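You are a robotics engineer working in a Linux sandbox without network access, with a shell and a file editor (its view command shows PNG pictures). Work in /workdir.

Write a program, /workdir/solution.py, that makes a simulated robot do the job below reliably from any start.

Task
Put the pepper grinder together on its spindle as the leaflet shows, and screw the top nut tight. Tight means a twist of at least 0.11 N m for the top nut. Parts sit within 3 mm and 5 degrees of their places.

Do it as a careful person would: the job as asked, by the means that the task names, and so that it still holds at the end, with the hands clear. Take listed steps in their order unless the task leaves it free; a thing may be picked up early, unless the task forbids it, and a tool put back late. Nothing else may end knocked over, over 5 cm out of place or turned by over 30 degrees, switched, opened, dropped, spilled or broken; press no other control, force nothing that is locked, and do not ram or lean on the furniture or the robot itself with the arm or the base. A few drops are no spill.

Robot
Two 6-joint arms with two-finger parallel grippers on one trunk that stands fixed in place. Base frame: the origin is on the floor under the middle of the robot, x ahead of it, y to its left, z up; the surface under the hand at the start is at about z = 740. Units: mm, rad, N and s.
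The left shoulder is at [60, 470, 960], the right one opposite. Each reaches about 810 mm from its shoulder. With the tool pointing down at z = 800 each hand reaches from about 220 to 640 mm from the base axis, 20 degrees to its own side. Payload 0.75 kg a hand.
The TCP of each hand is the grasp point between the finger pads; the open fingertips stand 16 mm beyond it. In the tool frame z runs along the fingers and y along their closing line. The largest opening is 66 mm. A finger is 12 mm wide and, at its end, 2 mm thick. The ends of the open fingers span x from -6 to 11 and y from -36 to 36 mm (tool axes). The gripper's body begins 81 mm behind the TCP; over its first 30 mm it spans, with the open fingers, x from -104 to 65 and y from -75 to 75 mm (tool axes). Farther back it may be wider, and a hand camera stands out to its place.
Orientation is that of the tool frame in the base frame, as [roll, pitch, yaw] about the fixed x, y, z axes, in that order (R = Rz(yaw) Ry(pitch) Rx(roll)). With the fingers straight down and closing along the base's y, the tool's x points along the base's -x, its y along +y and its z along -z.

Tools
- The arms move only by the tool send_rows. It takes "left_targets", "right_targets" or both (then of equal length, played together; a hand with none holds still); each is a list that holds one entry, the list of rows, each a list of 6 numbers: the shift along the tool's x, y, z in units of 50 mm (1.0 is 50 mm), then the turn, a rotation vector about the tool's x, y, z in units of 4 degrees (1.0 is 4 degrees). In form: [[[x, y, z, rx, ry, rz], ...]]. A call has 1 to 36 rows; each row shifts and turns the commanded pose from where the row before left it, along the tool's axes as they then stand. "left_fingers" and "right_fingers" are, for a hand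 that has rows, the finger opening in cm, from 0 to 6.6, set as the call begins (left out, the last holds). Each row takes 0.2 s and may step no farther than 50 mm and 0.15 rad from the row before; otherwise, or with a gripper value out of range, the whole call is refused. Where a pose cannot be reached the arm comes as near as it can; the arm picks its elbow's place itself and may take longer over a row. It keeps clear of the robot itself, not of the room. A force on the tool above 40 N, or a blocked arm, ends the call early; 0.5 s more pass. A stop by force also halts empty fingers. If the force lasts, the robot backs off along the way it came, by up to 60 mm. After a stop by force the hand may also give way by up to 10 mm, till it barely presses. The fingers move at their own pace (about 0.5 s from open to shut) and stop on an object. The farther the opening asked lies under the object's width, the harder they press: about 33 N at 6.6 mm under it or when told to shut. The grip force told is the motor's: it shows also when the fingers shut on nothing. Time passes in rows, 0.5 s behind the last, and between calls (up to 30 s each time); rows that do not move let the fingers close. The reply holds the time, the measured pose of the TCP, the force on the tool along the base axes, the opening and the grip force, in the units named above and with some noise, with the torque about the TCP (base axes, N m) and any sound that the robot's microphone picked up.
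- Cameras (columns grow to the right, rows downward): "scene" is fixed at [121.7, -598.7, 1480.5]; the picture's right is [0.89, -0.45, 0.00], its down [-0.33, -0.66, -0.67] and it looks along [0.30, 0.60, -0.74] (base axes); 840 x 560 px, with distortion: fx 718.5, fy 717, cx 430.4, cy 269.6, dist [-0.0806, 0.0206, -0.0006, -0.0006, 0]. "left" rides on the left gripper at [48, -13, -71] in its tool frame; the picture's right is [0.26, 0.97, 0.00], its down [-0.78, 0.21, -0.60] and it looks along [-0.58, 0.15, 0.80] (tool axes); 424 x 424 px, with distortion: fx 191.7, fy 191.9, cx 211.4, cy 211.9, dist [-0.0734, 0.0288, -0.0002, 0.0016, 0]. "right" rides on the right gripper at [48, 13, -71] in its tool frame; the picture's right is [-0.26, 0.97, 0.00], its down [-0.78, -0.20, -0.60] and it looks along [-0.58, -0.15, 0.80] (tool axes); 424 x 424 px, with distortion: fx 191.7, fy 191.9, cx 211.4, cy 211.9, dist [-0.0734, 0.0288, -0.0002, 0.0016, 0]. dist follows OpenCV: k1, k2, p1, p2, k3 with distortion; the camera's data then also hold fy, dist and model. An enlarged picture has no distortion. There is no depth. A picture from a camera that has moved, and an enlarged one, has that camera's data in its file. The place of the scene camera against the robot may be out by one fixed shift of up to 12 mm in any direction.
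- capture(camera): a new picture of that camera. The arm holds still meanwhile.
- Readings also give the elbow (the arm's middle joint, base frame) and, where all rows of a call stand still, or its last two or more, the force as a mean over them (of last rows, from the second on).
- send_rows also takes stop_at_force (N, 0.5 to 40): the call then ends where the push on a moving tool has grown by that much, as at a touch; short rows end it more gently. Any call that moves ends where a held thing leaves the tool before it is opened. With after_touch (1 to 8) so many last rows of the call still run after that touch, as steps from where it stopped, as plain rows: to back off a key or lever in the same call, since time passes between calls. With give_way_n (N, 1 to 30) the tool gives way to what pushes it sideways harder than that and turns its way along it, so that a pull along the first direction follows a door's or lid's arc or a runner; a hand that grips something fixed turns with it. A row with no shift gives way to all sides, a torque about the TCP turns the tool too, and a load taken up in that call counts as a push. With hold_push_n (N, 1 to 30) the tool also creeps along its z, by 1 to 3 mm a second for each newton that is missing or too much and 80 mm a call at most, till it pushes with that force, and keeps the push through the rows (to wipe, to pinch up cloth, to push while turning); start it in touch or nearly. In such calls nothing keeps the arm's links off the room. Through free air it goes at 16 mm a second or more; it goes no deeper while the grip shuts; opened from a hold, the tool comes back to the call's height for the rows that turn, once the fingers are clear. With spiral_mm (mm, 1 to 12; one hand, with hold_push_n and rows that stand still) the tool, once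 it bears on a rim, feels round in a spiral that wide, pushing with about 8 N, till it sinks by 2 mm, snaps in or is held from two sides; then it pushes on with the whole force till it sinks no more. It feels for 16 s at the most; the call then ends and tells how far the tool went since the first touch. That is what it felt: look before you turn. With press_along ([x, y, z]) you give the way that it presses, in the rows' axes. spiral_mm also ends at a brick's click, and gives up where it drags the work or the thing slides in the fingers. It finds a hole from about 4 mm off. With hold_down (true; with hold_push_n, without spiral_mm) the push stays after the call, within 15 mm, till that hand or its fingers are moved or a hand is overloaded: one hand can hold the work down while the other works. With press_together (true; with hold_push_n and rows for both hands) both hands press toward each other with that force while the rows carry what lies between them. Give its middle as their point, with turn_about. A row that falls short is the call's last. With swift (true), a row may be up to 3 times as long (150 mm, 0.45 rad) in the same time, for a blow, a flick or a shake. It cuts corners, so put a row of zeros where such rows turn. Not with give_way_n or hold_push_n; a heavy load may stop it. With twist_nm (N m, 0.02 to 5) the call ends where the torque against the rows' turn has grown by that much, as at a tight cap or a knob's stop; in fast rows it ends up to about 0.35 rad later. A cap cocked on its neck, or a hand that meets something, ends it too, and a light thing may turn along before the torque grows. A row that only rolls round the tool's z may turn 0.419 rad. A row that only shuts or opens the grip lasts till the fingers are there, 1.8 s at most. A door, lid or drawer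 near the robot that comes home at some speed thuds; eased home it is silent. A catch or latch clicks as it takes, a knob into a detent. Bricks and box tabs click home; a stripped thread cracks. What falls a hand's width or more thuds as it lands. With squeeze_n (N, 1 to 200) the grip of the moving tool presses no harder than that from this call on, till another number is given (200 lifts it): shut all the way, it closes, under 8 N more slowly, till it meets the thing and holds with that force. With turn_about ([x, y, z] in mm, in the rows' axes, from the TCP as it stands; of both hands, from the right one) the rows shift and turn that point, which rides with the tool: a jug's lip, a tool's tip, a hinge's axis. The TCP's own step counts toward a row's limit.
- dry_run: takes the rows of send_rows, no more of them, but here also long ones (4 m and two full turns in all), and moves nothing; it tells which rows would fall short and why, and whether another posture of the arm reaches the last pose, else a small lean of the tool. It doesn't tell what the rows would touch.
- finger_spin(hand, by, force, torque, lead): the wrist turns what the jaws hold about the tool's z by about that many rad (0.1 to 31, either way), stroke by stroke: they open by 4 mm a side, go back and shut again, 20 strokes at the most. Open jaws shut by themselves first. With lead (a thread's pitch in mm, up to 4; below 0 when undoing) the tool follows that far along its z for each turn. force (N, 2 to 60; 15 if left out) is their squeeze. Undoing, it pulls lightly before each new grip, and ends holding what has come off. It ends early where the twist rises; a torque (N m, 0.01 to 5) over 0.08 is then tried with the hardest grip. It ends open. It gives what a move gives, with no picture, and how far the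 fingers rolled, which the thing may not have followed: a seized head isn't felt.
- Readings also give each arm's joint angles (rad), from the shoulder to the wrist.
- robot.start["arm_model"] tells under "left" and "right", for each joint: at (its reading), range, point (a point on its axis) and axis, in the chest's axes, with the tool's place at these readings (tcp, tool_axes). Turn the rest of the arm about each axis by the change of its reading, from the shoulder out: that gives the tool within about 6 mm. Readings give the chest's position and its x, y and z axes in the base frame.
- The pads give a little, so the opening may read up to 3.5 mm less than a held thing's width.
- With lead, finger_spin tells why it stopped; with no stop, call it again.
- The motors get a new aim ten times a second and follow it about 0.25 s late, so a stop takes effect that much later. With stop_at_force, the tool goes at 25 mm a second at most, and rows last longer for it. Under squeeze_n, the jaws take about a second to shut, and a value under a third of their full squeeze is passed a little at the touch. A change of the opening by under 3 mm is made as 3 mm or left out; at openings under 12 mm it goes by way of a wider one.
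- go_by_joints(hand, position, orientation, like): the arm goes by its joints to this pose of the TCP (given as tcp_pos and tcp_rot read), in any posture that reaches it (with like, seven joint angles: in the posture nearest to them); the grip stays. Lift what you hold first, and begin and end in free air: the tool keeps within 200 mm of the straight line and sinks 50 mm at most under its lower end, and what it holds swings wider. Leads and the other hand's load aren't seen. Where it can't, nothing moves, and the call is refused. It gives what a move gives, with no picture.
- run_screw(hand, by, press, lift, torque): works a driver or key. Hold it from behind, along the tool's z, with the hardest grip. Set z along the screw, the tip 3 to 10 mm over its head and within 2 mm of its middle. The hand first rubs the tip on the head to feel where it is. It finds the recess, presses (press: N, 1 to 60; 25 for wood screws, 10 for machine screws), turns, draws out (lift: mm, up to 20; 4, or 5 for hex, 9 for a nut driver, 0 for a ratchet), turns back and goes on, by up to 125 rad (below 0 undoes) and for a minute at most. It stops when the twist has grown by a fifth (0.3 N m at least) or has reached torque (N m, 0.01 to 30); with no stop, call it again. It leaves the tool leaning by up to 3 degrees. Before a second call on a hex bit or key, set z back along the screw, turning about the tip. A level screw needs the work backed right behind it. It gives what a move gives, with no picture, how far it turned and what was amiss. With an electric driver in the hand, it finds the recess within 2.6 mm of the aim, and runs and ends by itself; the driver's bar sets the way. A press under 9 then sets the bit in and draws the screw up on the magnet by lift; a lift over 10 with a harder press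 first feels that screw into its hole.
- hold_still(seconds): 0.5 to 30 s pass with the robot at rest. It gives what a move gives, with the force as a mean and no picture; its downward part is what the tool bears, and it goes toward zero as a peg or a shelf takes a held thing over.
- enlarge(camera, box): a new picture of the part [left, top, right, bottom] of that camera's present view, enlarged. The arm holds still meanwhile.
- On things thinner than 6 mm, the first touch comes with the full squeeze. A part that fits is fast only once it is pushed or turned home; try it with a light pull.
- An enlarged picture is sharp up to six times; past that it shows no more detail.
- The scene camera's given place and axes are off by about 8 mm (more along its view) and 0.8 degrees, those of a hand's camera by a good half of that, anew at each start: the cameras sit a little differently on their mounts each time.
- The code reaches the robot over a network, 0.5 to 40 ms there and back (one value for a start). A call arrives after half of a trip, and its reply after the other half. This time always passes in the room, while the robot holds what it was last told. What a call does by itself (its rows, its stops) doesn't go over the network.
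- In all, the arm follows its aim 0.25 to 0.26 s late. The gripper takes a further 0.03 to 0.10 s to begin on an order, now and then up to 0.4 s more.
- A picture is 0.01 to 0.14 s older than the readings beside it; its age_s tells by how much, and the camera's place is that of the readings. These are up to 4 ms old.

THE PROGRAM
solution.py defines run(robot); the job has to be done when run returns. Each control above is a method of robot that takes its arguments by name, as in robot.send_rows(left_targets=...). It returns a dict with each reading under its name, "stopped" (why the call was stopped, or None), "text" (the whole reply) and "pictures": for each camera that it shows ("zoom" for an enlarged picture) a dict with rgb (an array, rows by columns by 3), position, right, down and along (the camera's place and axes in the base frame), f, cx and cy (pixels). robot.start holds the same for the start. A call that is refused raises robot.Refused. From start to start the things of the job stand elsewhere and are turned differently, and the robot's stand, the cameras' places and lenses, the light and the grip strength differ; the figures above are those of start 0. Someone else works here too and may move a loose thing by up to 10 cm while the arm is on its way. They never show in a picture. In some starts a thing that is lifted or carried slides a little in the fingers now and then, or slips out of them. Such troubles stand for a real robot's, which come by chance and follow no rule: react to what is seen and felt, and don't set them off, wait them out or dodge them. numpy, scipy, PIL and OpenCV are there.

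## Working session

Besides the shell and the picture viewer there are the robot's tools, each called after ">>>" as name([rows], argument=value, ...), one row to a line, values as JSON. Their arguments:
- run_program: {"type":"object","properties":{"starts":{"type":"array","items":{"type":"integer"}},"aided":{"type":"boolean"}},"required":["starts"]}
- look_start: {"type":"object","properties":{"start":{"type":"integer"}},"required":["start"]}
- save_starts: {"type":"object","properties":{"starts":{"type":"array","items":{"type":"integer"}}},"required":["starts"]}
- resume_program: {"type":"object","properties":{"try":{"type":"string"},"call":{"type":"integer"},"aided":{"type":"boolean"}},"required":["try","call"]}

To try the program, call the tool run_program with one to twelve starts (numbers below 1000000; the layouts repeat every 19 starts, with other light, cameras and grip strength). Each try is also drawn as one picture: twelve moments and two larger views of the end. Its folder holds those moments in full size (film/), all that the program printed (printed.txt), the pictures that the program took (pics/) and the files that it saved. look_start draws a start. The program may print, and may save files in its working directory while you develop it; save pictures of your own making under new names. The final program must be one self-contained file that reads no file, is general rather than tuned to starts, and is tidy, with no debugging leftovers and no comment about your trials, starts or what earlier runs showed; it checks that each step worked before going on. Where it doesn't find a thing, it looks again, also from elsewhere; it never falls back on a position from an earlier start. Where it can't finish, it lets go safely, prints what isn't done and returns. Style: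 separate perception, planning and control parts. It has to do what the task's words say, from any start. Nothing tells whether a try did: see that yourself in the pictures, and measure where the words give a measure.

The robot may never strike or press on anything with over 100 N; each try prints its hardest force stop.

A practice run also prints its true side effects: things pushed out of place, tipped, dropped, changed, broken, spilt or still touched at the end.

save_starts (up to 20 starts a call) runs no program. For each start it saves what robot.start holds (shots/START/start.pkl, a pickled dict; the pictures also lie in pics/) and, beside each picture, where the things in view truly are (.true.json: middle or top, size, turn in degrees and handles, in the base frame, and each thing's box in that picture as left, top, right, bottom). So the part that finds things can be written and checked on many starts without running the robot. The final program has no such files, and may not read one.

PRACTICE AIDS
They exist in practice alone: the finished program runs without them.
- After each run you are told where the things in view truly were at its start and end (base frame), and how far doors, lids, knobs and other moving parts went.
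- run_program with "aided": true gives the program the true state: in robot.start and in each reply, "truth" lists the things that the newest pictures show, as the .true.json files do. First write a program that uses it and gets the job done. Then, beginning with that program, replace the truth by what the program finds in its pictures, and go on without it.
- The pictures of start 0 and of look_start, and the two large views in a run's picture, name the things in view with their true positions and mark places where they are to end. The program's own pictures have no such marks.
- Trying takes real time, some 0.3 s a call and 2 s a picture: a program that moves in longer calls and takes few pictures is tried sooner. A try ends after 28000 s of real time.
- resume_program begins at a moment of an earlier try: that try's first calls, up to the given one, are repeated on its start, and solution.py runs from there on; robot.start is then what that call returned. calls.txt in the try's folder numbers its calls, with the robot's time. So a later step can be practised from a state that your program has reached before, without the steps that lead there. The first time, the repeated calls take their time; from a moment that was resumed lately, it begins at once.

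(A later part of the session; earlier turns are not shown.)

```bash
cd /workdir; cat src/g_task.py
```

```text
# ======================================================================================
# The job
# ======================================================================================

# x, y (to the hand's own side), z, yaw (likewise) and tilt in degrees
SURVEY = [(340, 330, 1030, 0, 15), (420, 300, 1035, -90, 5), (420, 200, 1035, -150, 0), (390, 0, 1030, -50, 20),
          (380, 100, 1030, -10, 28), (320, 90, 1030, 0, 0), (340, 80, 1030, 70, 0), (330, 150, 970, -20, 35)]
FAR_LOOK = (300, 480, 1050, 60, 0)
PARKING = (280, 450, 1050, 0, 0)
FREE_STEP, LOADED_STEP = 45.0, 28.0
SEARCH_HEIGHT = 960.0
MIN_FIT, CLEAR_FIT = 0.3, 0.5
MAX_SETBACKS = 25
ENTRY_OFFSETS = [(0, 0, 0), (0, 0, 0), (0.7, 0, 0), (-0.7, 0, 0), (0, 0.7, 0), (0, -0.7, 0)]
START_PUSH = 5.0
TIGHT_TWIST = 0.195
LOOSE_GAP, ENGAGED_GAP, SEATED_GAP = 6.0, 4.8, 1.5


def station(side, x, y, z, yaw, tilt):
    sign = SIDES[side]
    return pose(hand_turn(sign * np.radians(yaw), np.radians(tilt)), [x, sign * y, z])


class Job:
    def __init__(self, robot):
        self.robot = robot
        self.world = World(robot.start)
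        self.planner = Planner(self.world)
        self.arms = {side: Arm(robot, side, model) for side, model in self.world.calibration.models.items()}
        self.working = None
        self.foot_placed = self.tight = False

    def run(self):
        self.survey()
        setbacks = 0
        while not self.tight:
            try:
                self.recover()
                self.next_step()
            except Setback as setback:
                print(f"Setback: {setback}")
                setbacks += 1
                if setbacks > MAX_SETBACKS:
                    raise Failure("too much went wrong") from setback
                if self.working:
                    self.planner.shun(self.working.side, self.working.aim)

    def next_step(self):
        name = self.world.next_part() if self.foot_placed else "foot"
        if name is None:
            self.tighten()
        elif not upright(self.world.places[name]):
            self.stand_up(name)
        elif name == "foot":
            self.place_foot()
        else:
            self.fit(name)

    def recover(self):
        """Get back to empty hands and a known place for each part."""
        carriers = [arm for arm in self.arms.values() if arm.part]
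        for arm in carriers:
            self.check_grip(arm)
        for name in self.world.missing():
            if all(name != arm.part for arm in carriers):
                self.find(name)
        for arm in carriers:
            self.put_back(arm)

    def finish(self):
        """Leave the hands empty and clear of the work."""
        for arm in self.arms.values():
            if arm.part:
                try:
                    self.put_back(arm)
                except (Setback, Failure, self.robot.Refused):
                    arm.fingers(FULL_OPENING)
                    arm.part = None
        self.rise()
        with contextlib.suppress(Setback, Failure):
            self.use(None)

    def undone(self):
        steps = [f"fit the {PARTS[name].title}" for name in list(PARTS)[1:] if name not in self.world.stack]
        return steps + ["tighten the top nut"] * (not self.tight)

    # ---- moving about and looking

    def use(self, side):
        """Park the arm that has worked unless it is this one, and give this one."""
        if self.working and self.working.side != side:
            self.go(self.working, station(self.working.side, *PARKING))
        self.working = self.arms.get(side)
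        return self.working

    def go(self, arm, goal, width=None):
        opening, step = max(arm.opening, width or 0), LOADED_STEP if arm.part else FREE_STEP
        if not arm.travel(self.planner.route(arm.side, arm.aim, goal, opening, step, arm.load), width):
            raise Setback(f"the {arm.side} hand was stopped on its way")

    def rise(self):
        """Take the working hand and its load above all that may stand on the table."""
        arm = self.working
        if arm:
            hang = -(arm.load @ arm.aim[2, :3]).min(initial=0)
            arm.travel(self.planner.way_up(arm.side, arm.aim, SEARCH_HEIGHT + hang, arm.opening, arm.load))

    def survey(self):
        looks = []
        for arm in self.arms.values():
            start = arm.aim
            arm.straight(pose(start[:3, :3], [min(start[0, 3], 300), start[1, 3] + 30 * SIDES[arm.side], 1045]), FREE_STEP)
            arm.travel(self.planner.leg(arm.side, arm.aim, station(arm.side, *PARKING), FREE_STEP), FULL_OPENING)
        for side, arm in self.arms.items():
            for where in SURVEY:
                arm.travel(self.planner.leg(side, arm.aim, station(side, *where), FREE_STEP))
                view = arm.view()
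                looks.append((view, view.search([(name, rests(name, 0)) for name in PARTS], 0.06, within_work_area)))
            arm.straight(shifted(arm.aim, 70 * UP), FREE_STEP)
            arm.travel(self.planner.leg(side, arm.aim, station(side, *PARKING), FREE_STEP))
        self.world.survey(looks)

    def find(self, name):
        """Look for a part, first round where it was last seen, then all over the table."""
        world = self.world
        spot = world.last_seen.get(name, world.area.mean(0))
        sides = [side for side, arm in sorted(self.arms.items(), key=lambda item: item[1] is not self.working)
                 if not arm.part]
        stops = [(side, tool) for side in sides for tool in self.planner.lookouts(side, spot)]
        stops += [(side, station(side, *where)) for side in sides[::-1] for where in SURVEY + [FAR_LOOK]]
        fits, eyes, closer_looks = [], [], 6
        while stops:
            side, tool = stops.pop(0)
            eye = transform(tool, self.arms[side].model.mount[:3, 3])
            if any(np.linalg.norm(eye - other) < 30 for other in eyes):
                continue
            eyes.append(eye)
            self.rise()
            arm = self.use(side)
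            self.go(arm, tool, FULL_OPENING)
            view = arm.view()
            unsure = []
            for fit in world.candidates(view, name):
                agreeing = [other for other in fits if same_place(name, other.place, fit.place)]
                if fit.score + sum(other.score for other in agreeing) > (SURE if upright(fit.place) else 1.0):
                    world.places[name] = fit.place
                    self.foot_placed &= name != "foot"
                    return
                if not agreeing:
                    unsure.append(fit.place[:2, 3])
                fits.append(fit)
            if unsure and closer_looks:
                closer_looks -= 1
                stops[:0] = [(side, tool) for tool in self.planner.lookouts(side, unsure[0])]
            if name == world.next_part() and "foot" in world.places and self.sight_threaded(view, name):
                return
        raise Failure(f"the {PARTS[name].title} was not found")

    def look_at(self, view, name):
        """Where the loose part stands exactly."""
        world = self.world
        place = world.places[name]
        fit = view.locate(shape(name), place, 8, world.bodies(name), tilt=view.leeway(place, 0.004))
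        if fit.score < MIN_FIT:
            world.forget(name)
            raise Setback(f"the {PARTS[name].title} is not where it was")
        world.places[name] = fit.place
        for other in world.gone(view):
            if view.locate(shape(other), world.places[other], 5, world.bodies(other)).score < MIN_FIT:
                world.forget(other)
                raise Setback(f"the {PARTS[other].title} is not where it was")
        return fit.place

    # ---- picking up and putting down

    def pick(self, name, grasp):
        world, arm = self.world, self.use(grasp.side)
        self.go(arm, shifted(grasp.tool, hover_height(name) * UP), open_width(name))
        arm.correct(1.0)
        expected, place = world.places[name], self.look_at(arm.view(), name)
        world.forget(name)
        self.take(arm, name, place, turn_onto(expected[:3, 2], place[:3, 2]) @ grasp.tool[:3, :3])
        threaded = "foot" in world.places and off_axis(place, world.places["foot"]) < 15
        arm.straight(shifted(arm.aim, (40 + threaded * (TABLE_Z + SPINDLE_TOP - place[2, 3])) * UP), 8)
        self.measure_hold(arm, arm.view())
        if upright(place) and grip_point(name, arm.hold)[2] > PARTS[name].pad + PARTS[name].play:
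            raise Setback(f"the {PARTS[name].title} has slid down in the fingers")
        return arm

    def take(self, arm, name, place, rotation):
        """Come down on a part that has just been seen at this place, and grip it."""
        goal = grip_poses(name, place, rotation)
        arm.straight(shifted(goal, 8 * UP), 12)
        arm.correct(1.0)
        if arm.settle(goal, pad_point(name), 14, 0.7 if name == "nut" else 1.0):
            arm.fingers(0)
            if grips(arm.opening, name):
                arm.part, arm.hold = name, between_pads(name, inverse(arm.tool) @ place)
                return
            arm.fingers(open_width(name))
        arm.straight(shifted(goal, hover_height(name) * UP), 20)
        raise Setback(f"the fingers did not get hold of the {PARTS[name].title}")

    def check_grip(self, arm):
        if not grips(arm.opening, arm.part):
            name, arm.part = arm.part, None
            self.world.last_seen[name] = arm.tool[:2, 3]
            raise Setback(f"the {PARTS[name].title} slipped out of the fingers")

    def measure_hold(self, arm, view):
        """Find how the part sits in the fingers."""
        self.check_grip(arm)
        fit = view.locate_held(arm.part, arm.hold)
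        if fit.score < MIN_FIT:
            raise Setback(f"the {PARTS[arm.part].title} is not seen in the fingers")
        arm.hold = fit.place

    def place_foot(self):
        """Stand the foot where both hands can work on it."""
        move = "barrel" not in self.world.stack and self.planner.work_spot()
        if move:
            self.carry("foot", *move)
        self.foot_placed = True

    def stand_up(self, name):
        """Stand a fallen part up, which may take more than one grip."""
        for _ in range(4):
            grasp, self.world.places[name] = self.planner.righting(name)
            self.put_back(self.pick(name, grasp))
            if upright(self.world.places[name]):
                return
        raise Failure(f"the {PARTS[name].title} could not be stood up")

    def carry(self, name, spot, grasp):
        arm = self.pick(name, grasp)
        grasp = self.planner.on_table(arm.side, name, arm.hold, spot, self.world.bodies())
        if np.isinf(grasp.cost):
            raise Setback(f"the {PARTS[name].title} cannot be put there with this grip")
        self.set_down(arm, grasp.tool)

    def put_back(self, arm):
        spots = self.planner.resting_spots(arm.part, self.world.last_seen[arm.part])
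        grasp = self.planner.putting_down(arm.side, arm.part, arm.hold, spots)
        if np.isinf(grasp.cost):
            raise Failure(f"there is no room to put the {PARTS[arm.part].title} down")
        self.set_down(self.use(arm.side), grasp.tool)

    def set_down(self, arm, tool):
        """Let go of the held part about at this pose of the hand, and see how it has come to rest."""
        name, place = arm.part, tool @ arm.hold
        self.go(arm, shifted(tool, 40 * UP))
        arm.correct(1.0)
        self.measure_hold(arm, arm.view())
        goal = holding_pose(arm.hold, tool[:3, :3], place)
        arm.straight(shifted(goal, 10 * UP), 10)
        arm.correct(1.0)
        arm.settle(shifted(goal, 3 * UP), arm.hold[:3, 3], 12, 2.0)
        arm.straight(shifted(goal, -2 * UP), 2)
        self.world.places[name] = standing(arm.bottom)
        self.let_go(arm, hover_height(name) + 10)
        if place[2, 2] > 0.999:
            self.look_at(arm.view(), name)
        else:
            self.world.forget(name)
            self.find(name)

    def let_go(self, arm, rise):
        arm.fingers(open_width(arm.part))
        arm.part = None
        arm.straight(shifted(arm.aim, rise * UP), 15)

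    # ---- threading parts onto the spindle

    def fit(self, name):
        """Fetch a part, thread it onto the spindle and see that it has gone down to its seat."""
        world = self.world
        arm = self.fetch(name)
        grasp = self.planner.on_spindle(arm.side, name, arm.hold, world.places["foot"],
                                        world.bodies("foot", *world.stack))
        if np.isinf(grasp.cost):
            raise Setback(f"the {PARTS[name].title} cannot be threaded with this grip")
        rotation = grasp.tool[:3, :3]
        self.thread(arm, rotation)
        if name == "nut":
            self.stroke(arm, LOOSE_GAP, True)
        else:
            if name == "barrel":
                self.pass_ring(arm, rotation)
            self.lower(arm, rotation, self.planner.stop_height(arm.side, name, arm.hold))
        world.last_seen[name] = world.places["foot"][:2, 3]
        self.let_go(arm, TABLE_Z + SPINDLE_TOP + 50 - arm.aim[2, 3])
        if not self.sight_threaded(arm.view(), name):
            raise Setback(f"the {PARTS[name].title} is not seen on the spindle")
        if name not in world.stack:
            raise Setback(f"the {PARTS[name].title} hangs over its seat")

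    def sight_threaded(self, view, name):
        """Note where a part is on the spindle, which may have been dragged a little. False if it is not seen there."""
        world = self.world
        fit = view.locate_threaded(name, world.seat(name), world.bodies("foot"))
        if fit.score < SURE:
            marks = [name] * is_broad(name) + [world.landmark()]
            if any(self.sight_grinder(view, (), mark, 25, CLEAR_FIT) for mark in marks):
                fit = view.locate_threaded(name, world.seat(name), world.bodies("foot"))
        if fit.score > CLEAR_FIT:
            world.take_in(name, fit.place)
        return fit.score > CLEAR_FIT

    def fetch(self, name):
        """Pick a part up with a grip that suits the spindle, if need be by way of a better spot."""
        world, planner = self.world, self.planner
        if np.isinf(planner.next_grasp(name, world.places[name]).cost):
            self.carry(name, *planner.relay(name))
        grasp = planner.next_grasp(name, world.places[name])
        if np.isinf(grasp.cost):
            raise Setback(f"the {PARTS[name].title} cannot be fitted from where it stands")
        arm = self.pick(name, grasp)
        if name == "nut" and not on_wrist_axis(arm.hold):
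            raise Setback("the top nut sits askew in the fingers")
        return arm

    def thread(self, arm, rotation):
        for offset in ENTRY_OFFSETS:
            if self.enter(arm, rotation, self.sight_tip(arm, rotation) + rotation @ offset * [1, 1, 0]):
                return
        raise Setback(f"the {PARTS[arm.part].title} did not go onto the spindle")

    def sight_grinder(self, view, load, mark=None, reach=10, enough=MIN_FIT):
        """Bring the grinder's place up to date from one of its parts. False if that is not seen."""
        world = self.world
        mark = mark or world.landmark()
        others = [*load, *world.bodies(mark, "foot"), (SPINDLE_ROD, world.places["foot"])]
        fit = view.locate(shape(mark), world.seat(mark), reach, others)
        if fit.score > enough:
            world.places["foot"] = pose(position=fit.place[:3, 3] - PARTS[mark].seat * UP)
        return fit.score > enough

    def sight_ring(self, view, load):
        """Note how far the ring burr, which has some play, sits off the middle of the foot that was just seen."""
        world = self.world
        others = [*load, *world.bodies("ring", "foot"), (SPINDLE_ROD, world.places["foot"])]
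        fit = view.locate(SOLIDS["ring"], world.seat("ring"), 3, others, depth=0.3)
        if fit.score > 0.45:
            world.ring_shift = (fit.place - world.seat("ring"))[:3, 3] * [1, 1, 0]

    def sight_tip(self, arm, rotation):
        """Where the spindle's tip is, from a look at it from either side."""
        world, name = self.world, arm.part
        on_tip = upright_pose(arm.hold, rotation, world.places["foot"][:3, 3] + SPINDLE_TOP * UP)
        sights = []
        for tool in self.planner.tip_looks(arm.side, name, arm.hold, on_tip):
            self.go(arm, tool)
            view = arm.view()
            self.measure_hold(arm, view)
            if name == "nut" and not on_wrist_axis(arm.hold, 1.5):
                raise Setback("the top nut sits askew in the fingers")
            load = [(SOLIDS[name], view.tool @ arm.hold)]
            seen = self.sight_grinder(view, load)
            if seen and name == "barrel":
                self.sight_ring(view, load)
            end = view.locate(SPINDLE_END, world.places["foot"], 4, load + world.bodies("foot"), depth=1.0)
            if end.score < MIN_FIT:
                if not seen:
                    world.forget("foot")
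                raise Setback("the spindle's tip is not seen")
            sights.append((view.camera[:3, 3], transform(end.place, SPINDLE_TOP * UP)))
        tip = crossing(sights)
        world.places["foot"] = standing(tip)
        return tip

    def enter(self, arm, rotation, tip):
        """Set the held part over the tip and push it on a little way. False if it does not go on."""
        def over_tip(height):
            return upright_pose(arm.hold, rotation, tip + height * UP)

        arm.follow([over_tip(height) for height in (25, 25, 25, 18, 12, 10)])
        arm.correct(1.0)
        for _ in range(3):
            bottom = arm.hold[:3, 3]
            if not arm.settle(over_tip(2), bottom, 16, 0.5 if SOLIDS[arm.part].r[0] < 5 else 2):
                return False
            self.measure_hold(arm, arm.view())
            if np.linalg.norm(arm.hold[:2, 3] - bottom[:2]) < 0.6:
                break
        for depth in np.arange(1, 22, 2.0):
            arm.straight(over_tip(-depth), 2)
            if tip[2] - arm.bottom[2] > 6 or arm.push > TOUCH:
                break
        self.check_grip(arm)
        if tip[2] - arm.bottom[2] > (2.5 if arm.part == "nut" else 6):
            return True
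        arm.straight(over_tip(25), 10)
        return False

    def lower(self, arm, rotation, height, shift=0.0):
        """Follow the spindle down till the part's bottom is at this height over the table. False if it meets something."""
        low = self.world.places["foot"][:3, 3] + shift + height * UP
        for _ in range(30):
            if arm.bottom[2] < low[2] + 1.5 or arm.push > TOUCH:
                break
            arm.correct(0.6)
            left = transform(arm.aim, arm.hold[:3, 3])[2] - low[2]
            arm.straight(upright_pose(arm.hold, rotation, low + max(left - 15, 0) * UP), 5)
        return arm.bottom[2] < low[2] + 3

    def pass_ring(self, arm, rotation):
        """Steer the barrel, which has little room there, over the ring burr."""
        world = self.world
        self.lower(arm, rotation, RING_TOP + 12, world.ring_shift)
        for offset in ENTRY_OFFSETS[1:]:
            view = arm.view()
            self.measure_hold(arm, view)
            self.sight_grinder(view, [(SOLIDS["barrel"], view.tool @ arm.hold)])
            world.places["foot"] = standing(world.places["foot"][:3, 3])
            shift = 0.85 * world.ring_shift + 2 * rotation @ offset * [1, 1, 0]
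            over_ring = upright_pose(arm.hold, rotation, world.places["foot"][:3, 3] + shift + (RING_TOP + 4) * UP)
            arm.settle(over_ring, arm.hold[:3, 3], 16, 0.6)
            free_trim = arm.trim
            if self.lower(arm, rotation, RING_TOP - 8, shift):
                return
            arm.trim = free_trim
            arm.straight(shifted(over_ring, 32 * UP), 15)

    # ---- the nut

    def tighten(self):
        """Run the nut down with one hand, stroke by stroke, while the other holds the barrel."""
        turning, steadying = self.planner.tightening(self.world.places["foot"])
        arm, holder = self.use(turning.side), self.arms[steadying.side]
        self.go(arm, shifted(turning.tool, hover_height("nut") * UP), open_width("nut"))
        gaps = [self.sight_nut(arm.view(), LOOSE_GAP / 2, 6)[1]]
        try:
            self.steady(holder, steadying.tool)
            tight = False
            for _ in range(14):
                place, gap = self.sight_nut(arm.view(), gaps[-1], 3)
                self.tight = tight and gap < SEATED_GAP
                if self.tight:
                    return
                gaps.append(gap)
                self.take(arm, "nut", place, turn_onto(arm.tool[:3, 2], -UP) @ arm.tool[:3, :3])
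                stalled = len(gaps) > 3 and gaps[-3] - gap < 0.6
                tight = self.stroke(arm, gap, gap > ENGAGED_GAP or (stalled and gap > SEATED_GAP))
                self.let_go(arm, 32)
                arm.roll_to(-ROLL_SPAN, 0.41)
            raise Failure("the top nut did not come tight")
        finally:
            self.withdraw(holder)

    def sight_nut(self, view, gap, reach):
        """The nut's place on the spindle, and how far it is over its seat."""
        world, nut = self.world, SOLIDS["nut"]
        if not self.sight_grinder(view, [(nut, shifted(world.seat("nut"), gap * UP))]):
            world.forget("foot")
            raise Setback("the grinder is not where it was")
        fit = view.locate(nut, shifted(world.seat("nut"), gap * UP), reach, depth=reach / 2)
        if fit.score < MIN_FIT:
            world.stack.remove("nut")
            raise Setback("the top nut is not seen on the spindle")
        return fit.place, fit.place[2, 3] - world.seat("nut")[2, 3]

    def steady(self, holder, tool):
        """Grip the barrel from the side."""
        holder.travel(self.planner.swing(holder.side, holder.aim, backed_off(tool)), FULL_OPENING)
        holder.correct(1.0)
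        fit = holder.view().locate(GRINDER, self.world.places["foot"], 10, depth=5.0, tilt=0.03)
        if fit.score < MIN_FIT:
            raise Setback("the other hand does not see the barrel")
        goal = steady_poses(fit.place, turn_onto(UP, fit.place[:3, 2]) @ tool[:3, :3])
        for stop in (backed_off(goal), goal):
            holder.straight(stop, 10)
            holder.correct(1.0)
        if holder.settle(goal, STEADY_PAD, 10, 1.0):
            holder.fingers(0)
        if not grips(holder.opening, "barrel", STEADY_HEIGHT - PARTS["barrel"].seat):
            raise Setback("the other hand did not get hold of the barrel")

    def withdraw(self, holder):
        holder.fingers(FULL_OPENING)
        holder.straight(backed_off(holder.aim), 15)
        holder.travel(self.planner.swing(holder.side, holder.aim, station(holder.side, *PARKING)))

    def stroke(self, arm, gap, pushing):
        """Turn the held nut as far as the wrist goes. True if it has come tight."""
        if pushing:
            arm.bear_down(START_PUSH)
            arm.roll_to(ROLL_SPAN, 0.3, hold_push_n=START_PUSH, twist_nm=TIGHT_TWIST)
            arm.ease_off()
            return False
        twists = [0.0]
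        while arm.roll < ROLL_SPAN - 0.05:
            if not arm.roll_to(min(arm.roll + (0.3 if gap < SEATED_GAP else 1.8), ROLL_SPAN), 0.2):
                return False
            twists.append(arm.twist)
            if np.mean(twists[-2:]) > TIGHT_TWIST:
                return True
        return False


def grips(opening, name, height=None):
    """Whether shut fingers at this opening have the part between them; the pads give a little."""
    solid = SOLIDS[name]
    width = grip_width(name) if height is None else 2 * solid.r[np.abs(solid.z - height) < 15].max()
    return -4.8 < opening - width < 3


def on_wrist_axis(hold, leeway=1.0):
    return np.hypot(*hold[:2, 3]) < 1.6 * leeway and np.hypot(*hold[:2, 2]) < 0.05 * leeway


def between_pads(name, hold):
    """A part's pose in the tool frame once the pads have centred it and set it square to them."""
    grip = grip_point(name, hold) * [1, 0, 1]
    rotation = turn_onto(hold[:3, 2], unit(hold[:3, 2] * [1, 0, 1])) @ hold[:3, :3]
    return pose(rotation, grip - PARTS[name].grip * rotation[:, 2])


def run(robot):
    job = Job(robot)
    try:
        job.run()
    except (Failure, robot.Refused) as failure:
        print(f"Stopped: {failure}")
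    job.finish()
    print("Not done: " + ", ".join(job.undone()) if job.undone() else "The grinder is together and its top nut is tight.")
```

```bash
cd /workdir; cat src/a_head.py src/a_kin.py src/b_parts.py src/f_arm.py
```

```text
"""Put the pepper grinder together on its spindle and screw the top nut tight.

Units are mm, rad, N and s. A pose is a 4 x 4 matrix; unless said otherwise it is in the base frame.
"""
import contextlib
import copy
import itertools
from collections import namedtuple

import cv2
import numpy as np
from scipy.optimize import least_squares
from scipy.spatial.transform import Rotation

SIDES = {"left": 1.0, "right": -1.0}
UP = np.array([0.0, 0.0, 1.0])


class Failure(Exception):
    """The job cannot be finished."""


class Setback(Exception):
    """A step did not work out and is to be begun again."""


# ======================================================================================
# Geometry
# ======================================================================================

def unit(v):
    v = np.asarray(v, float)
    return v / np.maximum(np.linalg.norm(v, axis=-1, keepdims=True), 1e-12)


def turn(vector):
    return Rotation.from_rotvec(vector).as_matrix()


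def turn_vector(matrix):
    return Rotation.from_matrix(matrix).as_rotvec()


def angle_between(a, b):
    return np.arctan2(np.linalg.norm(np.cross(a, b), axis=-1), (a * b).sum(-1))


def turn_onto(a, b):
    """The smallest rotation that takes the direction a to b."""
    return turn(unit(np.cross(a, b)) * angle_between(a, b))


def pose(rotation=np.eye(3), position=np.zeros(3)):
    rotation, position = np.asarray(rotation, float), np.asarray(position, float)
    out = np.zeros(np.broadcast_shapes(rotation.shape[:-2], position.shape[:-1]) + (4, 4))
    out[..., :3, :3], out[..., :3, 3], out[..., 3, 3] = rotation, position, 1.0
    return out


def inverse(frame):
    back = np.swapaxes(frame[..., :3, :3], -1, -2)
    return pose(back, -(back @ frame[..., :3, 3:])[..., 0])


def transform(frame, points):
    return points @ frame[:3, :3].T + frame[:3, 3]


def shifted(frame, shift):
    return pose(frame[..., :3, :3], frame[..., :3, 3] + shift)


def between(start, end, shares):
    """Poses on the straight way from start to end."""
    shares = np.asarray(shares, float)[:, None]
    spin = turn_vector(start[:3, :3].T @ end[:3, :3])
    return pose(start[:3, :3] @ turn(shares * spin), start[:3, 3] + shares * (end[:3, 3] - start[:3, 3]))


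def hand_turn(yaw, tilt):
    """Fingers down, closing level, leaning out by tilt toward the heading yaw."""
    yaw, tilt = np.broadcast_arrays(np.asarray(yaw, float), np.asarray(tilt, float))
    angles = np.stack([np.pi - tilt, yaw], -1)
    return Rotation.from_euler("yz", angles.reshape(-1, 2)).as_matrix().reshape(yaw.shape + (3, 3))



def reported_pose(reply, side):
    return pose(Rotation.from_euler("xyz", reply[side + "_tcp_rot"]).as_matrix(), reply[side + "_tcp_pos"])

class Kinematics:
    """One arm: waist, shoulder, elbow and a wrist whose three axes meet."""

    def __init__(self, model, chest):
        joints = [j for j, axis in enumerate(model["axis"]) if np.any(axis)]
        points = np.array(model["point"])[joints] + chest
        tool = pose(np.array(model["tool_axes"]).T, np.array(model["tcp"]) + chest)
        self.shoulder = points[1]
        self.upper, self.fore, self.hand = np.linalg.norm(np.diff([*points[[1, 2, 4]], tool[:3, 3]], axis=0), axis=1)
        sense = np.where([1, 0, 0, 1, 0, 1], np.sign(model["axis"][0][2]), 1.0)[:, None]
        travel = (np.array(model["range"]) - np.array(model["at"])[:, None])[joints]
        self.limits = np.sort(self.angles(tool)[:, None] + sense * travel)

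    def wrist(self, tool):
        return tool[..., :3, 3] - self.hand * tool[..., :3, 2]

    def angles(self, tool):
        """Joint angles, elbow up, for one or many poses of the tool."""
        reach = self.wrist(tool) - self.shoulder
        length = np.linalg.norm(reach, axis=-1)
        waist = np.arctan2(reach[..., 1], reach[..., 0])
        dip = -np.arcsin(reach[..., 2] / length)
        upper, fore = (np.arccos(np.clip((a * a + length ** 2 - b * b) / (2 * a * length), -1, 1))
                       for a, b in ((self.upper, self.fore), (self.fore, self.upper)))
        level = np.stack([-np.sin(waist), np.cos(waist), 0 * waist], -1)
        slope = dip + fore
        forearm = np.stack([np.cos(waist) * np.cos(slope), np.sin(waist) * np.cos(slope), -np.sin(slope)], -1)
        closing, along = tool[..., :3, 1], tool[..., :3, 2]
        hinge = unit(np.cross(forearm, along))
        twist, roll = (np.arctan2((np.cross(a, b) * axis).sum(-1), (a * b).sum(-1))
                       for a, b, axis in ((level, hinge, forearm), (hinge, closing, along)))
        return np.stack([waist, dip - upper, upper + fore, twist, angle_between(forearm, along), roll], -1)

    def links(self, angles):
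        """The elbow's place and the tool's pose at these joint angles."""
        frame, places = np.eye(3), [self.shoulder]
        for joint, (axis, length) in enumerate(zip((2, 1, 1, 0, 1, 0), (0, self.upper, self.fore, 0, self.hand, 0))):
            cos, sin = np.cos(angles[..., joint]), np.sin(angles[..., joint])
            step = np.zeros(cos.shape + (3, 3))
            i, j = (axis + 1) % 3, (axis + 2) % 3
            step[..., axis, axis], step[..., i, i], step[..., j, j] = 1, cos, cos
            step[..., j, i], step[..., i, j] = sin, -sin
            frame = frame @ step
            places.append(places[-1] + length * frame[..., 0])
        return places[2], pose(frame[..., ::-1] * [-1, 1, 1], places[-1])

    def tool(self, angles):
        return self.links(angles)[1]


# ======================================================================================
# The parts
# ======================================================================================

class Solid:
    """A turned shape. Its profile lists (radius, height, how well the edge shows) from the
    bottom up the outside, over the top and down the bore."""

    CELLS_PER_MM = 10

    def __init__(self, profile):
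        self.r, self.z, self.crease = np.array(profile, float).T
        steps = np.diff([self.r, self.z]).T
        self.normals, self.lengths = unit(steps[:, ::-1] * [1, -1]), np.linalg.norm(steps, axis=1)
        self.radius, self.height = self.r.max(), self.z.max()
        self.middle = UP * self.height / 2
        corners = np.round(np.c_[self.r, self.z] * self.CELLS_PER_MM).astype(np.int32)
        section = cv2.fillPoly(np.zeros(corners.max(0)[::-1] + 3, np.uint8), [corners], 1)
        self.section = cv2.erode(section, np.ones((5, 5), np.uint8)).astype(bool)
        self.section[0] = False

    def hides(self, points, eye):
        """Which points the solid hides from the eye, both in its own frame."""
        rays = unit(eye - points)
        span = np.hypot(self.height, 2 * self.radius)
        nearest = (([0, 0, self.height / 2] - points) * rays).sum(1)
        first = np.maximum(nearest - span / 2, 0.6)
        last = np.maximum(np.minimum(nearest + span / 2, np.linalg.norm(eye - points, axis=1)), first)
        depths = first[:, None] + (last - first)[:, None] * np.linspace(0, 1, 60) ** 1.3
        probes = (points[:, None] + rays[:, None] * depths[..., None]) * self.CELLS_PER_MM
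        rows = np.clip(np.round(probes[..., 2]), 0, self.section.shape[0] - 1).astype(int)
        columns = np.minimum(np.round(np.hypot(probes[..., 0], probes[..., 1])), self.section.shape[1] - 1)
        return self.section[rows, columns.astype(int)].any(1)

    def edges(self, eye, gap):
        """Points about gap apart on the edges that the eye sees, with their tangents and weights."""
        out, heading = np.hypot(eye[0], eye[1]), np.arctan2(eye[1], eye[0])
        rows = []
        for i in np.flatnonzero(self.r[1:None if eye[2] < 0 else -1] > 0.5) + 1:
            r, z = self.r[i], self.z[i]
            count = int(np.clip(2 * np.pi * r / gap, 10, 120))
            angle = (np.arange(count) + 0.5) * 2 * np.pi / count
            cos, sin = np.cos(angle), np.sin(angle)
            faces = self.normals.take([i - 1, i], axis=0, mode="wrap")
            below, above = faces @ [out * cos - r, np.full(count, eye[2] - z)] > 0
            weight = np.where(below & above, self.crease[i], below ^ above)
            rows.append(np.c_[r * cos, r * sin, np.full(count, z), -sin, cos, np.zeros(count), weight])
        for i in np.flatnonzero(self.normals[:, 0] > 0.05):
            across, along = self.normals[i]
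            cos = (self.r[i] - along * (eye[2] - self.z[i]) / across) / max(out, 1e-6)
            count = int(min(round(self.lengths[i] * out / np.hypot(out, eye[2] - self.z[i]) / gap), 40))
            if abs(cos) < 1 and count:
                share = (np.arange(count) + 0.5) / count
                r, z = (v[i] + share * (v[i + 1] - v[i]) for v in (self.r, self.z))
                for sin in np.sqrt(1 - cos * cos) * np.array([1, -1]):
                    rows.append(np.c_[r * cos, r * sin, z, np.tile([-along * cos, -along * sin, across, 1], (count, 1))])
        rows = np.vstack(rows)
        rows = rows[rows[:, 6] > 0]
        rows = rows[~self.hides(rows[:, :3], np.array([out, 0, eye[2]]))]
        spin = turn(heading * UP).T
        return rows[:, :3] @ spin, rows[:, 3:6] @ spin, rows[:, 6]

    def shell(self, top=np.inf, count=20):
        """Points round the outside, up to the height top."""
        keep = self.z <= top
        angle = np.arange(count)[:, None] * 2 * np.pi / count
        r, z = self.r[keep], self.z[keep]
        return np.stack([r * np.cos(angle), r * np.sin(angle), z + 0 * angle], -1).reshape(-1, 3)


FOOT_BASE = [(0, 0, 0), (27.7, 0, 0.3), (28.9, 1.1, 0.3), (28.9, 12, 0.7), (26.95, 14, 1), (18.9, 14, 0.7),
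             (18.95, 17.5, 0.7), (17.5, 19, 1), (3, 19, 0)]
SPINDLE = [(2.98, 154.2, 1), (2.96, 165.5, 0), (1.98, 167, 1), (0, 167, 0)]
SOLIDS = {name: Solid(profile) for name, profile in {
    "foot": FOOT_BASE + SPINDLE,
    "cone": [(3.47, 0, 0), (11.12, 0, 1), (11.14, 9, 0), (7.78, 18, 0.7), (3.47, 18, 1), (3.47, 0, 1)],
    "ring": [(12.1, 0, 0), (17.7, 0, 0.3), (18.33, 0.5, 0.3), (18.33, 15.35, 0.3), (17.77, 16, 1), (12.72, 16, 1),
             (12.1, 15.35, 0.3), (12.1, 0, 1)],
    "bush": [(3.5, 0, 0), (7, 0, 0.3), (7.5, 0.5, 0.3), (7.47, 23.4, 1), (6.85, 24, 0.5), (4.1, 24, 0.7),
             (3.5, 23.4, 0.7), (3.5, 0, 1)],
    "barrel": [(20.3, 0, 0), (25.76, 0, 0.3), (27.15, 3, 1), (27.25, 12.3, 1), (26.25, 14.5, 0), (26.3, 17.5, 0),
               (24.1, 44.5, 0), (23.7, 60, 0), (24.36, 77.6, 0), (25.93, 89.8, 0), (26, 92.7, 0), (24.9, 95, 0.5),
               (20.3, 95, 1), (20.3, 0, 1)],
    "guide": [(3.47, 0, 0), (17.2, 0, 0.7), (19.6, 2.3, 0), (19.6, 7, 0), (24.42, 7, 1), (24.42, 15, 0.5),
              (3.47, 15, 1), (3.47, 0, 1)],
    "head": [(3.45, 0, 0), (22.7, 0, 0), (25.4, 3.2, 0), (26, 8.6, 0), (25.85, 14, 0), (25.4, 18.1, 0),
             (21.9, 25, 0), (19.2, 27.4, 0), (14.4, 30.5, 0), (9, 32, 0), (3.45, 32, 1), (3.45, 0, 1)],
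    "collar": [(3.84, 0, 0), (9.4, 0, 0.3), (9.95, 0.5, 0.3), (9.95, 7.3, 0.3), (9.4, 8, 1), (4.1, 8, 1),
               (3.84, 7, 0.3), (3.84, 0, 1)],
    "nut": [(3.7, 0, 0), (9.25, 0, 1), (10.4, 0.9, 0.3), (10.4, 12.4, 0), (9.6, 15.15, 0), (8.9, 16.8, 0),
            (6.2, 18.95, 0), (4, 20, 0), (0, 20, 0), (0, 12, 0), (3.7, 12, 0), (3.7, 0, 1)],
}.items()}
BARE_FOOT = Solid(FOOT_BASE + [(0, 19, 0)])

SPINDLE_END = Solid([(3, 140, 0)] + SPINDLE)
SPINDLE_ROD = Solid([(0, 19, 0), (3, 19, 0)] + SPINDLE)
SPINDLE_TOP = SOLIDS["foot"].height
TABLE_Z = 740.0
LEAFLET_TOP = 1010.0

WOOD, SHADE, DARK, PALE, BROWN, BRASS = range(6)

# seat: height of the part's bottom over the table when it is fitted. grip: height on the part at which
# it is held. pad: how far beyond the TCP that point lies. tilt: the hand's best tilt for it, in degrees.
# play: how far it may slide down in the fingers and still be safe to carry.
# leans: the angles from upright, in degrees, at which it can rest on the table.
Part = namedtuple("Part", "title colours seat grip pad tilt play leans")
PARTS = {
    "foot": Part("foot", [PALE, DARK], 0, 125, 0, 20, 20, [0]),
    "cone": Part("cone burr", [DARK, SHADE, PALE], 19, 7, 14.5, 30, 3, [0, 90, 110, 180]),
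    "ring": Part("ring burr", [PALE, SHADE, DARK], 19, 9, 13, 35, 6, [0, 90]),
    "bush": Part("spindle bush", [PALE, SHADE], 37, 14, 10, 30, 6, [0, 90]),
    "barrel": Part("barrel", [BROWN, BRASS], 14, 82, 3, 20, 10, [0, 91, 180]),
    "guide": Part("spindle guide", [DARK], 102, 11.5, 14, 20, 3, [0, 90, 180]),
    "head": Part("head", [BROWN], 117, 13, 10, 20, 6, [0, 92, 180]),
    "collar": Part("brass collar", [BRASS], 149, 5.5, 15.5, 20, 2.5, [0, 90]),
    "nut": Part("top nut", [PALE, SHADE], 157, 8, 13, 0, 3.5, [0, 90, 180]),
}
REVERSIBLE = ("ring", "bush", "collar")
RING_TOP = PARTS["ring"].seat + SOLIDS["ring"].height


def shape(name):
    """The solid by which a part is found in pictures."""
    return BARE_FOOT if name == "foot" else SOLIDS[name]


def is_broad(name):
    """Whether a fitted part hides what is under it."""
    return bool(SOLIDS[name].radius > 20)


def standing(spot):
    return pose(position=[spot[0], spot[1], TABLE_Z])


def resting(solid, lean, heading=0.0, spot=np.zeros(2)):
    """The place of a solid that touches the table with its middle over the spot, leaning toward the heading."""
    rotation = hand_turn(heading, np.pi - lean)
    lowest = (solid.z * np.cos(lean) - solid.r * abs(np.sin(lean))).min()
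    return pose(rotation, [*(spot - (rotation @ solid.middle)[:2]), TABLE_Z - lowest])


def rests(name, lean):
    """The ways in which a part may rest on the table with this lean in degrees, one for each heading."""
    solid = shape(name)
    step = 3 / np.hypot(solid.radius, solid.height / 2) if lean % 180 else 2 * np.pi
    headings = np.arange(0, np.pi if name in REVERSIBLE else 2 * np.pi, step)
    return [resting(solid, np.radians(lean), heading) for heading in headings]


def upright(place):
    return place[2, 2] > 0.9


def lying(place):
    return abs(place[2, 2]) < 0.7


def heading_of(place):
    return np.arctan2(place[1, 2], place[0, 2])


def outside(name, above=0.0):
    """The outer profile of a fitted part from this height on it, with heights over the table."""
    solid = SOLIDS[name]
    rows = np.c_[solid.r, solid.z + PARTS[name].seat, solid.crease][1:solid.z.argmax() + 1]
    return rows[rows[:, 1] >= PARTS[name].seat + above].tolist()


GRINDER = Solid(FOOT_BASE[:5] + outside("barrel", 1) + outside("guide", 8) + [(23, 117.5, 1)] + outside("head", 1)
                + outside("collar", 1) + [(0, 157, 0)])


# ======================================================================================
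# Control
# ======================================================================================

ROW_SHIFT, ROW_TURN, MAX_ROWS = 50.0, np.radians(4), 36
MAX_TRIM = 0.07
TOUCH, BLOCKED = 9.0, 16.0


class Arm:
    """Moves one hand to true poses, making up for the joints' offsets, sag and friction."""

    def __init__(self, robot, side, model):
        self.robot, self.side, self.model = robot, side, model
        self.read(robot.start)
        self.take_stand()
        self.part, self.hold = None, None

    def read(self, reply):
        self.reply = reply
        self.reading = shifted(reported_pose(reply, self.side), self.model.reading_offset)
        self.angles = self.model.kinematics.angles(self.reading)
        self.opening = reply[self.side + "_opening"]
        self.push = reply[self.side + "_contact_force"][2]
        self.twist = -self.reading[:3, 2] @ reply[self.side + "_torque"]

    @property
    def tool(self):
        """Where the hand is."""
        return self.model.tool(self.angles)

    @property
    def aim(self):
        """Where the hand was last sent."""
        return self.model.tool(self.model.kinematics.angles(self.command) - self.trim)

    @property
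    def load(self):
        """Points round what the hand holds, in the tool frame."""
        return transform(self.hold, SOLIDS[self.part].shell()) if self.part else np.zeros((0, 3))

    @property
    def bottom(self):
        """Where the middle of the held part's bottom is."""
        return transform(self.tool, self.hold[:3, 3])

    def view(self):
        view = View(self.robot, self.side, self.model, self.opening)
        self.angles = view.angles
        return view

    def follow(self, tools, width=None, **options):
        """Pass through these poses, one to a row. False if the robot stopped on the way."""
        commands = [self.command]
        for command in self.model.kinematics.tool(self.model.motor_angles(np.array(tools)) + self.trim):
            step = inverse(commands[-1]) @ command
            count = int(max(np.linalg.norm(step[:3, 3]) / 48, np.linalg.norm(turn_vector(step[:3, :3])) / 0.145)) + 1
            commands.extend(between(commands[-1], command, np.arange(1, count + 1) / count))
        return self.send(inverse(np.array(commands[:-1])) @ np.array(commands[1:]), width, **options)

    def send(self, steps, width=None, **options):
        """Make these steps, each in the tool's axes. False if the robot stopped on the way."""
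        shifts, turns = steps[:, :3, 3], turn_vector(steps[:, :3, :3])
        rows = np.c_[shifts / ROW_SHIFT, turns / ROW_TURN].tolist()
        if width is not None:
            options[self.side + "_fingers"] = width / 10
        for first in range(0, len(rows), MAX_ROWS):
            self.read(self.robot.send_rows(**{self.side + "_targets": [rows[first:first + MAX_ROWS]]}, **options))
            fell_short = "out of reach" in self.reply["text"]
            if fell_short:
                self.stay()
            if fell_short or self.reply["stopped"]:
                self.take_stand()
                return False
        for step in pose(turn(turns), shifts):
            self.command = self.command @ step
        return True

    def take_stand(self):
        """Go on from where the hand stands, after the robot has changed its command by itself."""
        self.command, self.trim = self.reading, np.zeros(6)

    def stay(self):
        """Bring the robot's command back to where the hand is, after rows that it could not follow."""
        position, orientation, like = (self.reply[self.side + key] for key in ("_tcp_pos", "_tcp_rot", "_joint angles"))
        with contextlib.suppress(self.robot.Refused):
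            self.robot.go_by_joints(hand=self.side, position=position, orientation=orientation, like=like)

    @property
    def roll(self):
        """The angle to which the last joint was last sent."""
        return self.model.kinematics.angles(self.command)[5]

    def roll_to(self, angle, step, **options):
        """Turn the last joint alone."""
        swing = angle - self.roll
        count = int(abs(swing) / step) + 1
        return self.send(pose(turn(np.full((count, 1), swing / count) * UP)), **options)

    def bear_down(self, force):
        down = -self.reading[2, :3]
        self.send(pose(position=np.zeros((8, 3))), hold_push_n=force, press_along=down.tolist())

    def ease_off(self):
        """Take back a push until only the joints' friction is left of it."""
        self.take_stand()
        for _ in range(12):
            if self.push < 4:
                break
            self.straight(shifted(self.aim, np.clip(self.push / 4, 1.5, 5) * UP), 2)
        self.take_stand()

    def travel(self, tools, width=None):
        """Follow a route and come to rest gently."""
        before = tools[-2] if len(tools) > 1 else self.aim
        self.trim = np.zeros(6)
        return self.follow([*tools[:-1], *between(before, tools[-1], [0.6, 0.9, 1.0])], width)

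    def straight(self, goal, step, **options):
        start = self.aim
        count = int(np.linalg.norm(goal[:3, 3] - start[:3, 3]) / step) + 1
        return self.follow(between(start, goal, np.arange(1, count + 1) / count), **options)

    def fingers(self, width, **options):
        self.follow([self.aim] * 2, width, **options)

    def correct(self, gain):
        """Learn from how far the hand has come to rest off its aim."""
        self.trim = np.clip(self.trim + gain * (self.model.motor_angles(self.aim) - self.angles), -MAX_TRIM, MAX_TRIM)

    def settle(self, goal, point, rise, tolerance, tries=8):
        """Come down on the goal until this point of the tool frame is there, each time making up for the last miss.

        Small corrections would stick in the joints' friction; a fresh approach repeats well.
        """
        for attempt in range(tries):
            if not self.follow([shifted(goal, share * rise * UP) for share in (1, 1, 0.6, 0.25, 0)]):
                return False
            if self.push > BLOCKED:
                return False
            miss = transform(self.tool, point) - transform(goal, point)
            if np.hypot(*miss[:2]) < tolerance * (1 + attempt / tries) and abs(miss[2]) < 1.0 + attempt / tries:
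                return True
            self.correct(1.0 if attempt == 0 else 0.6)
        return np.hypot(*miss[:2]) < 3 * tolerance
```

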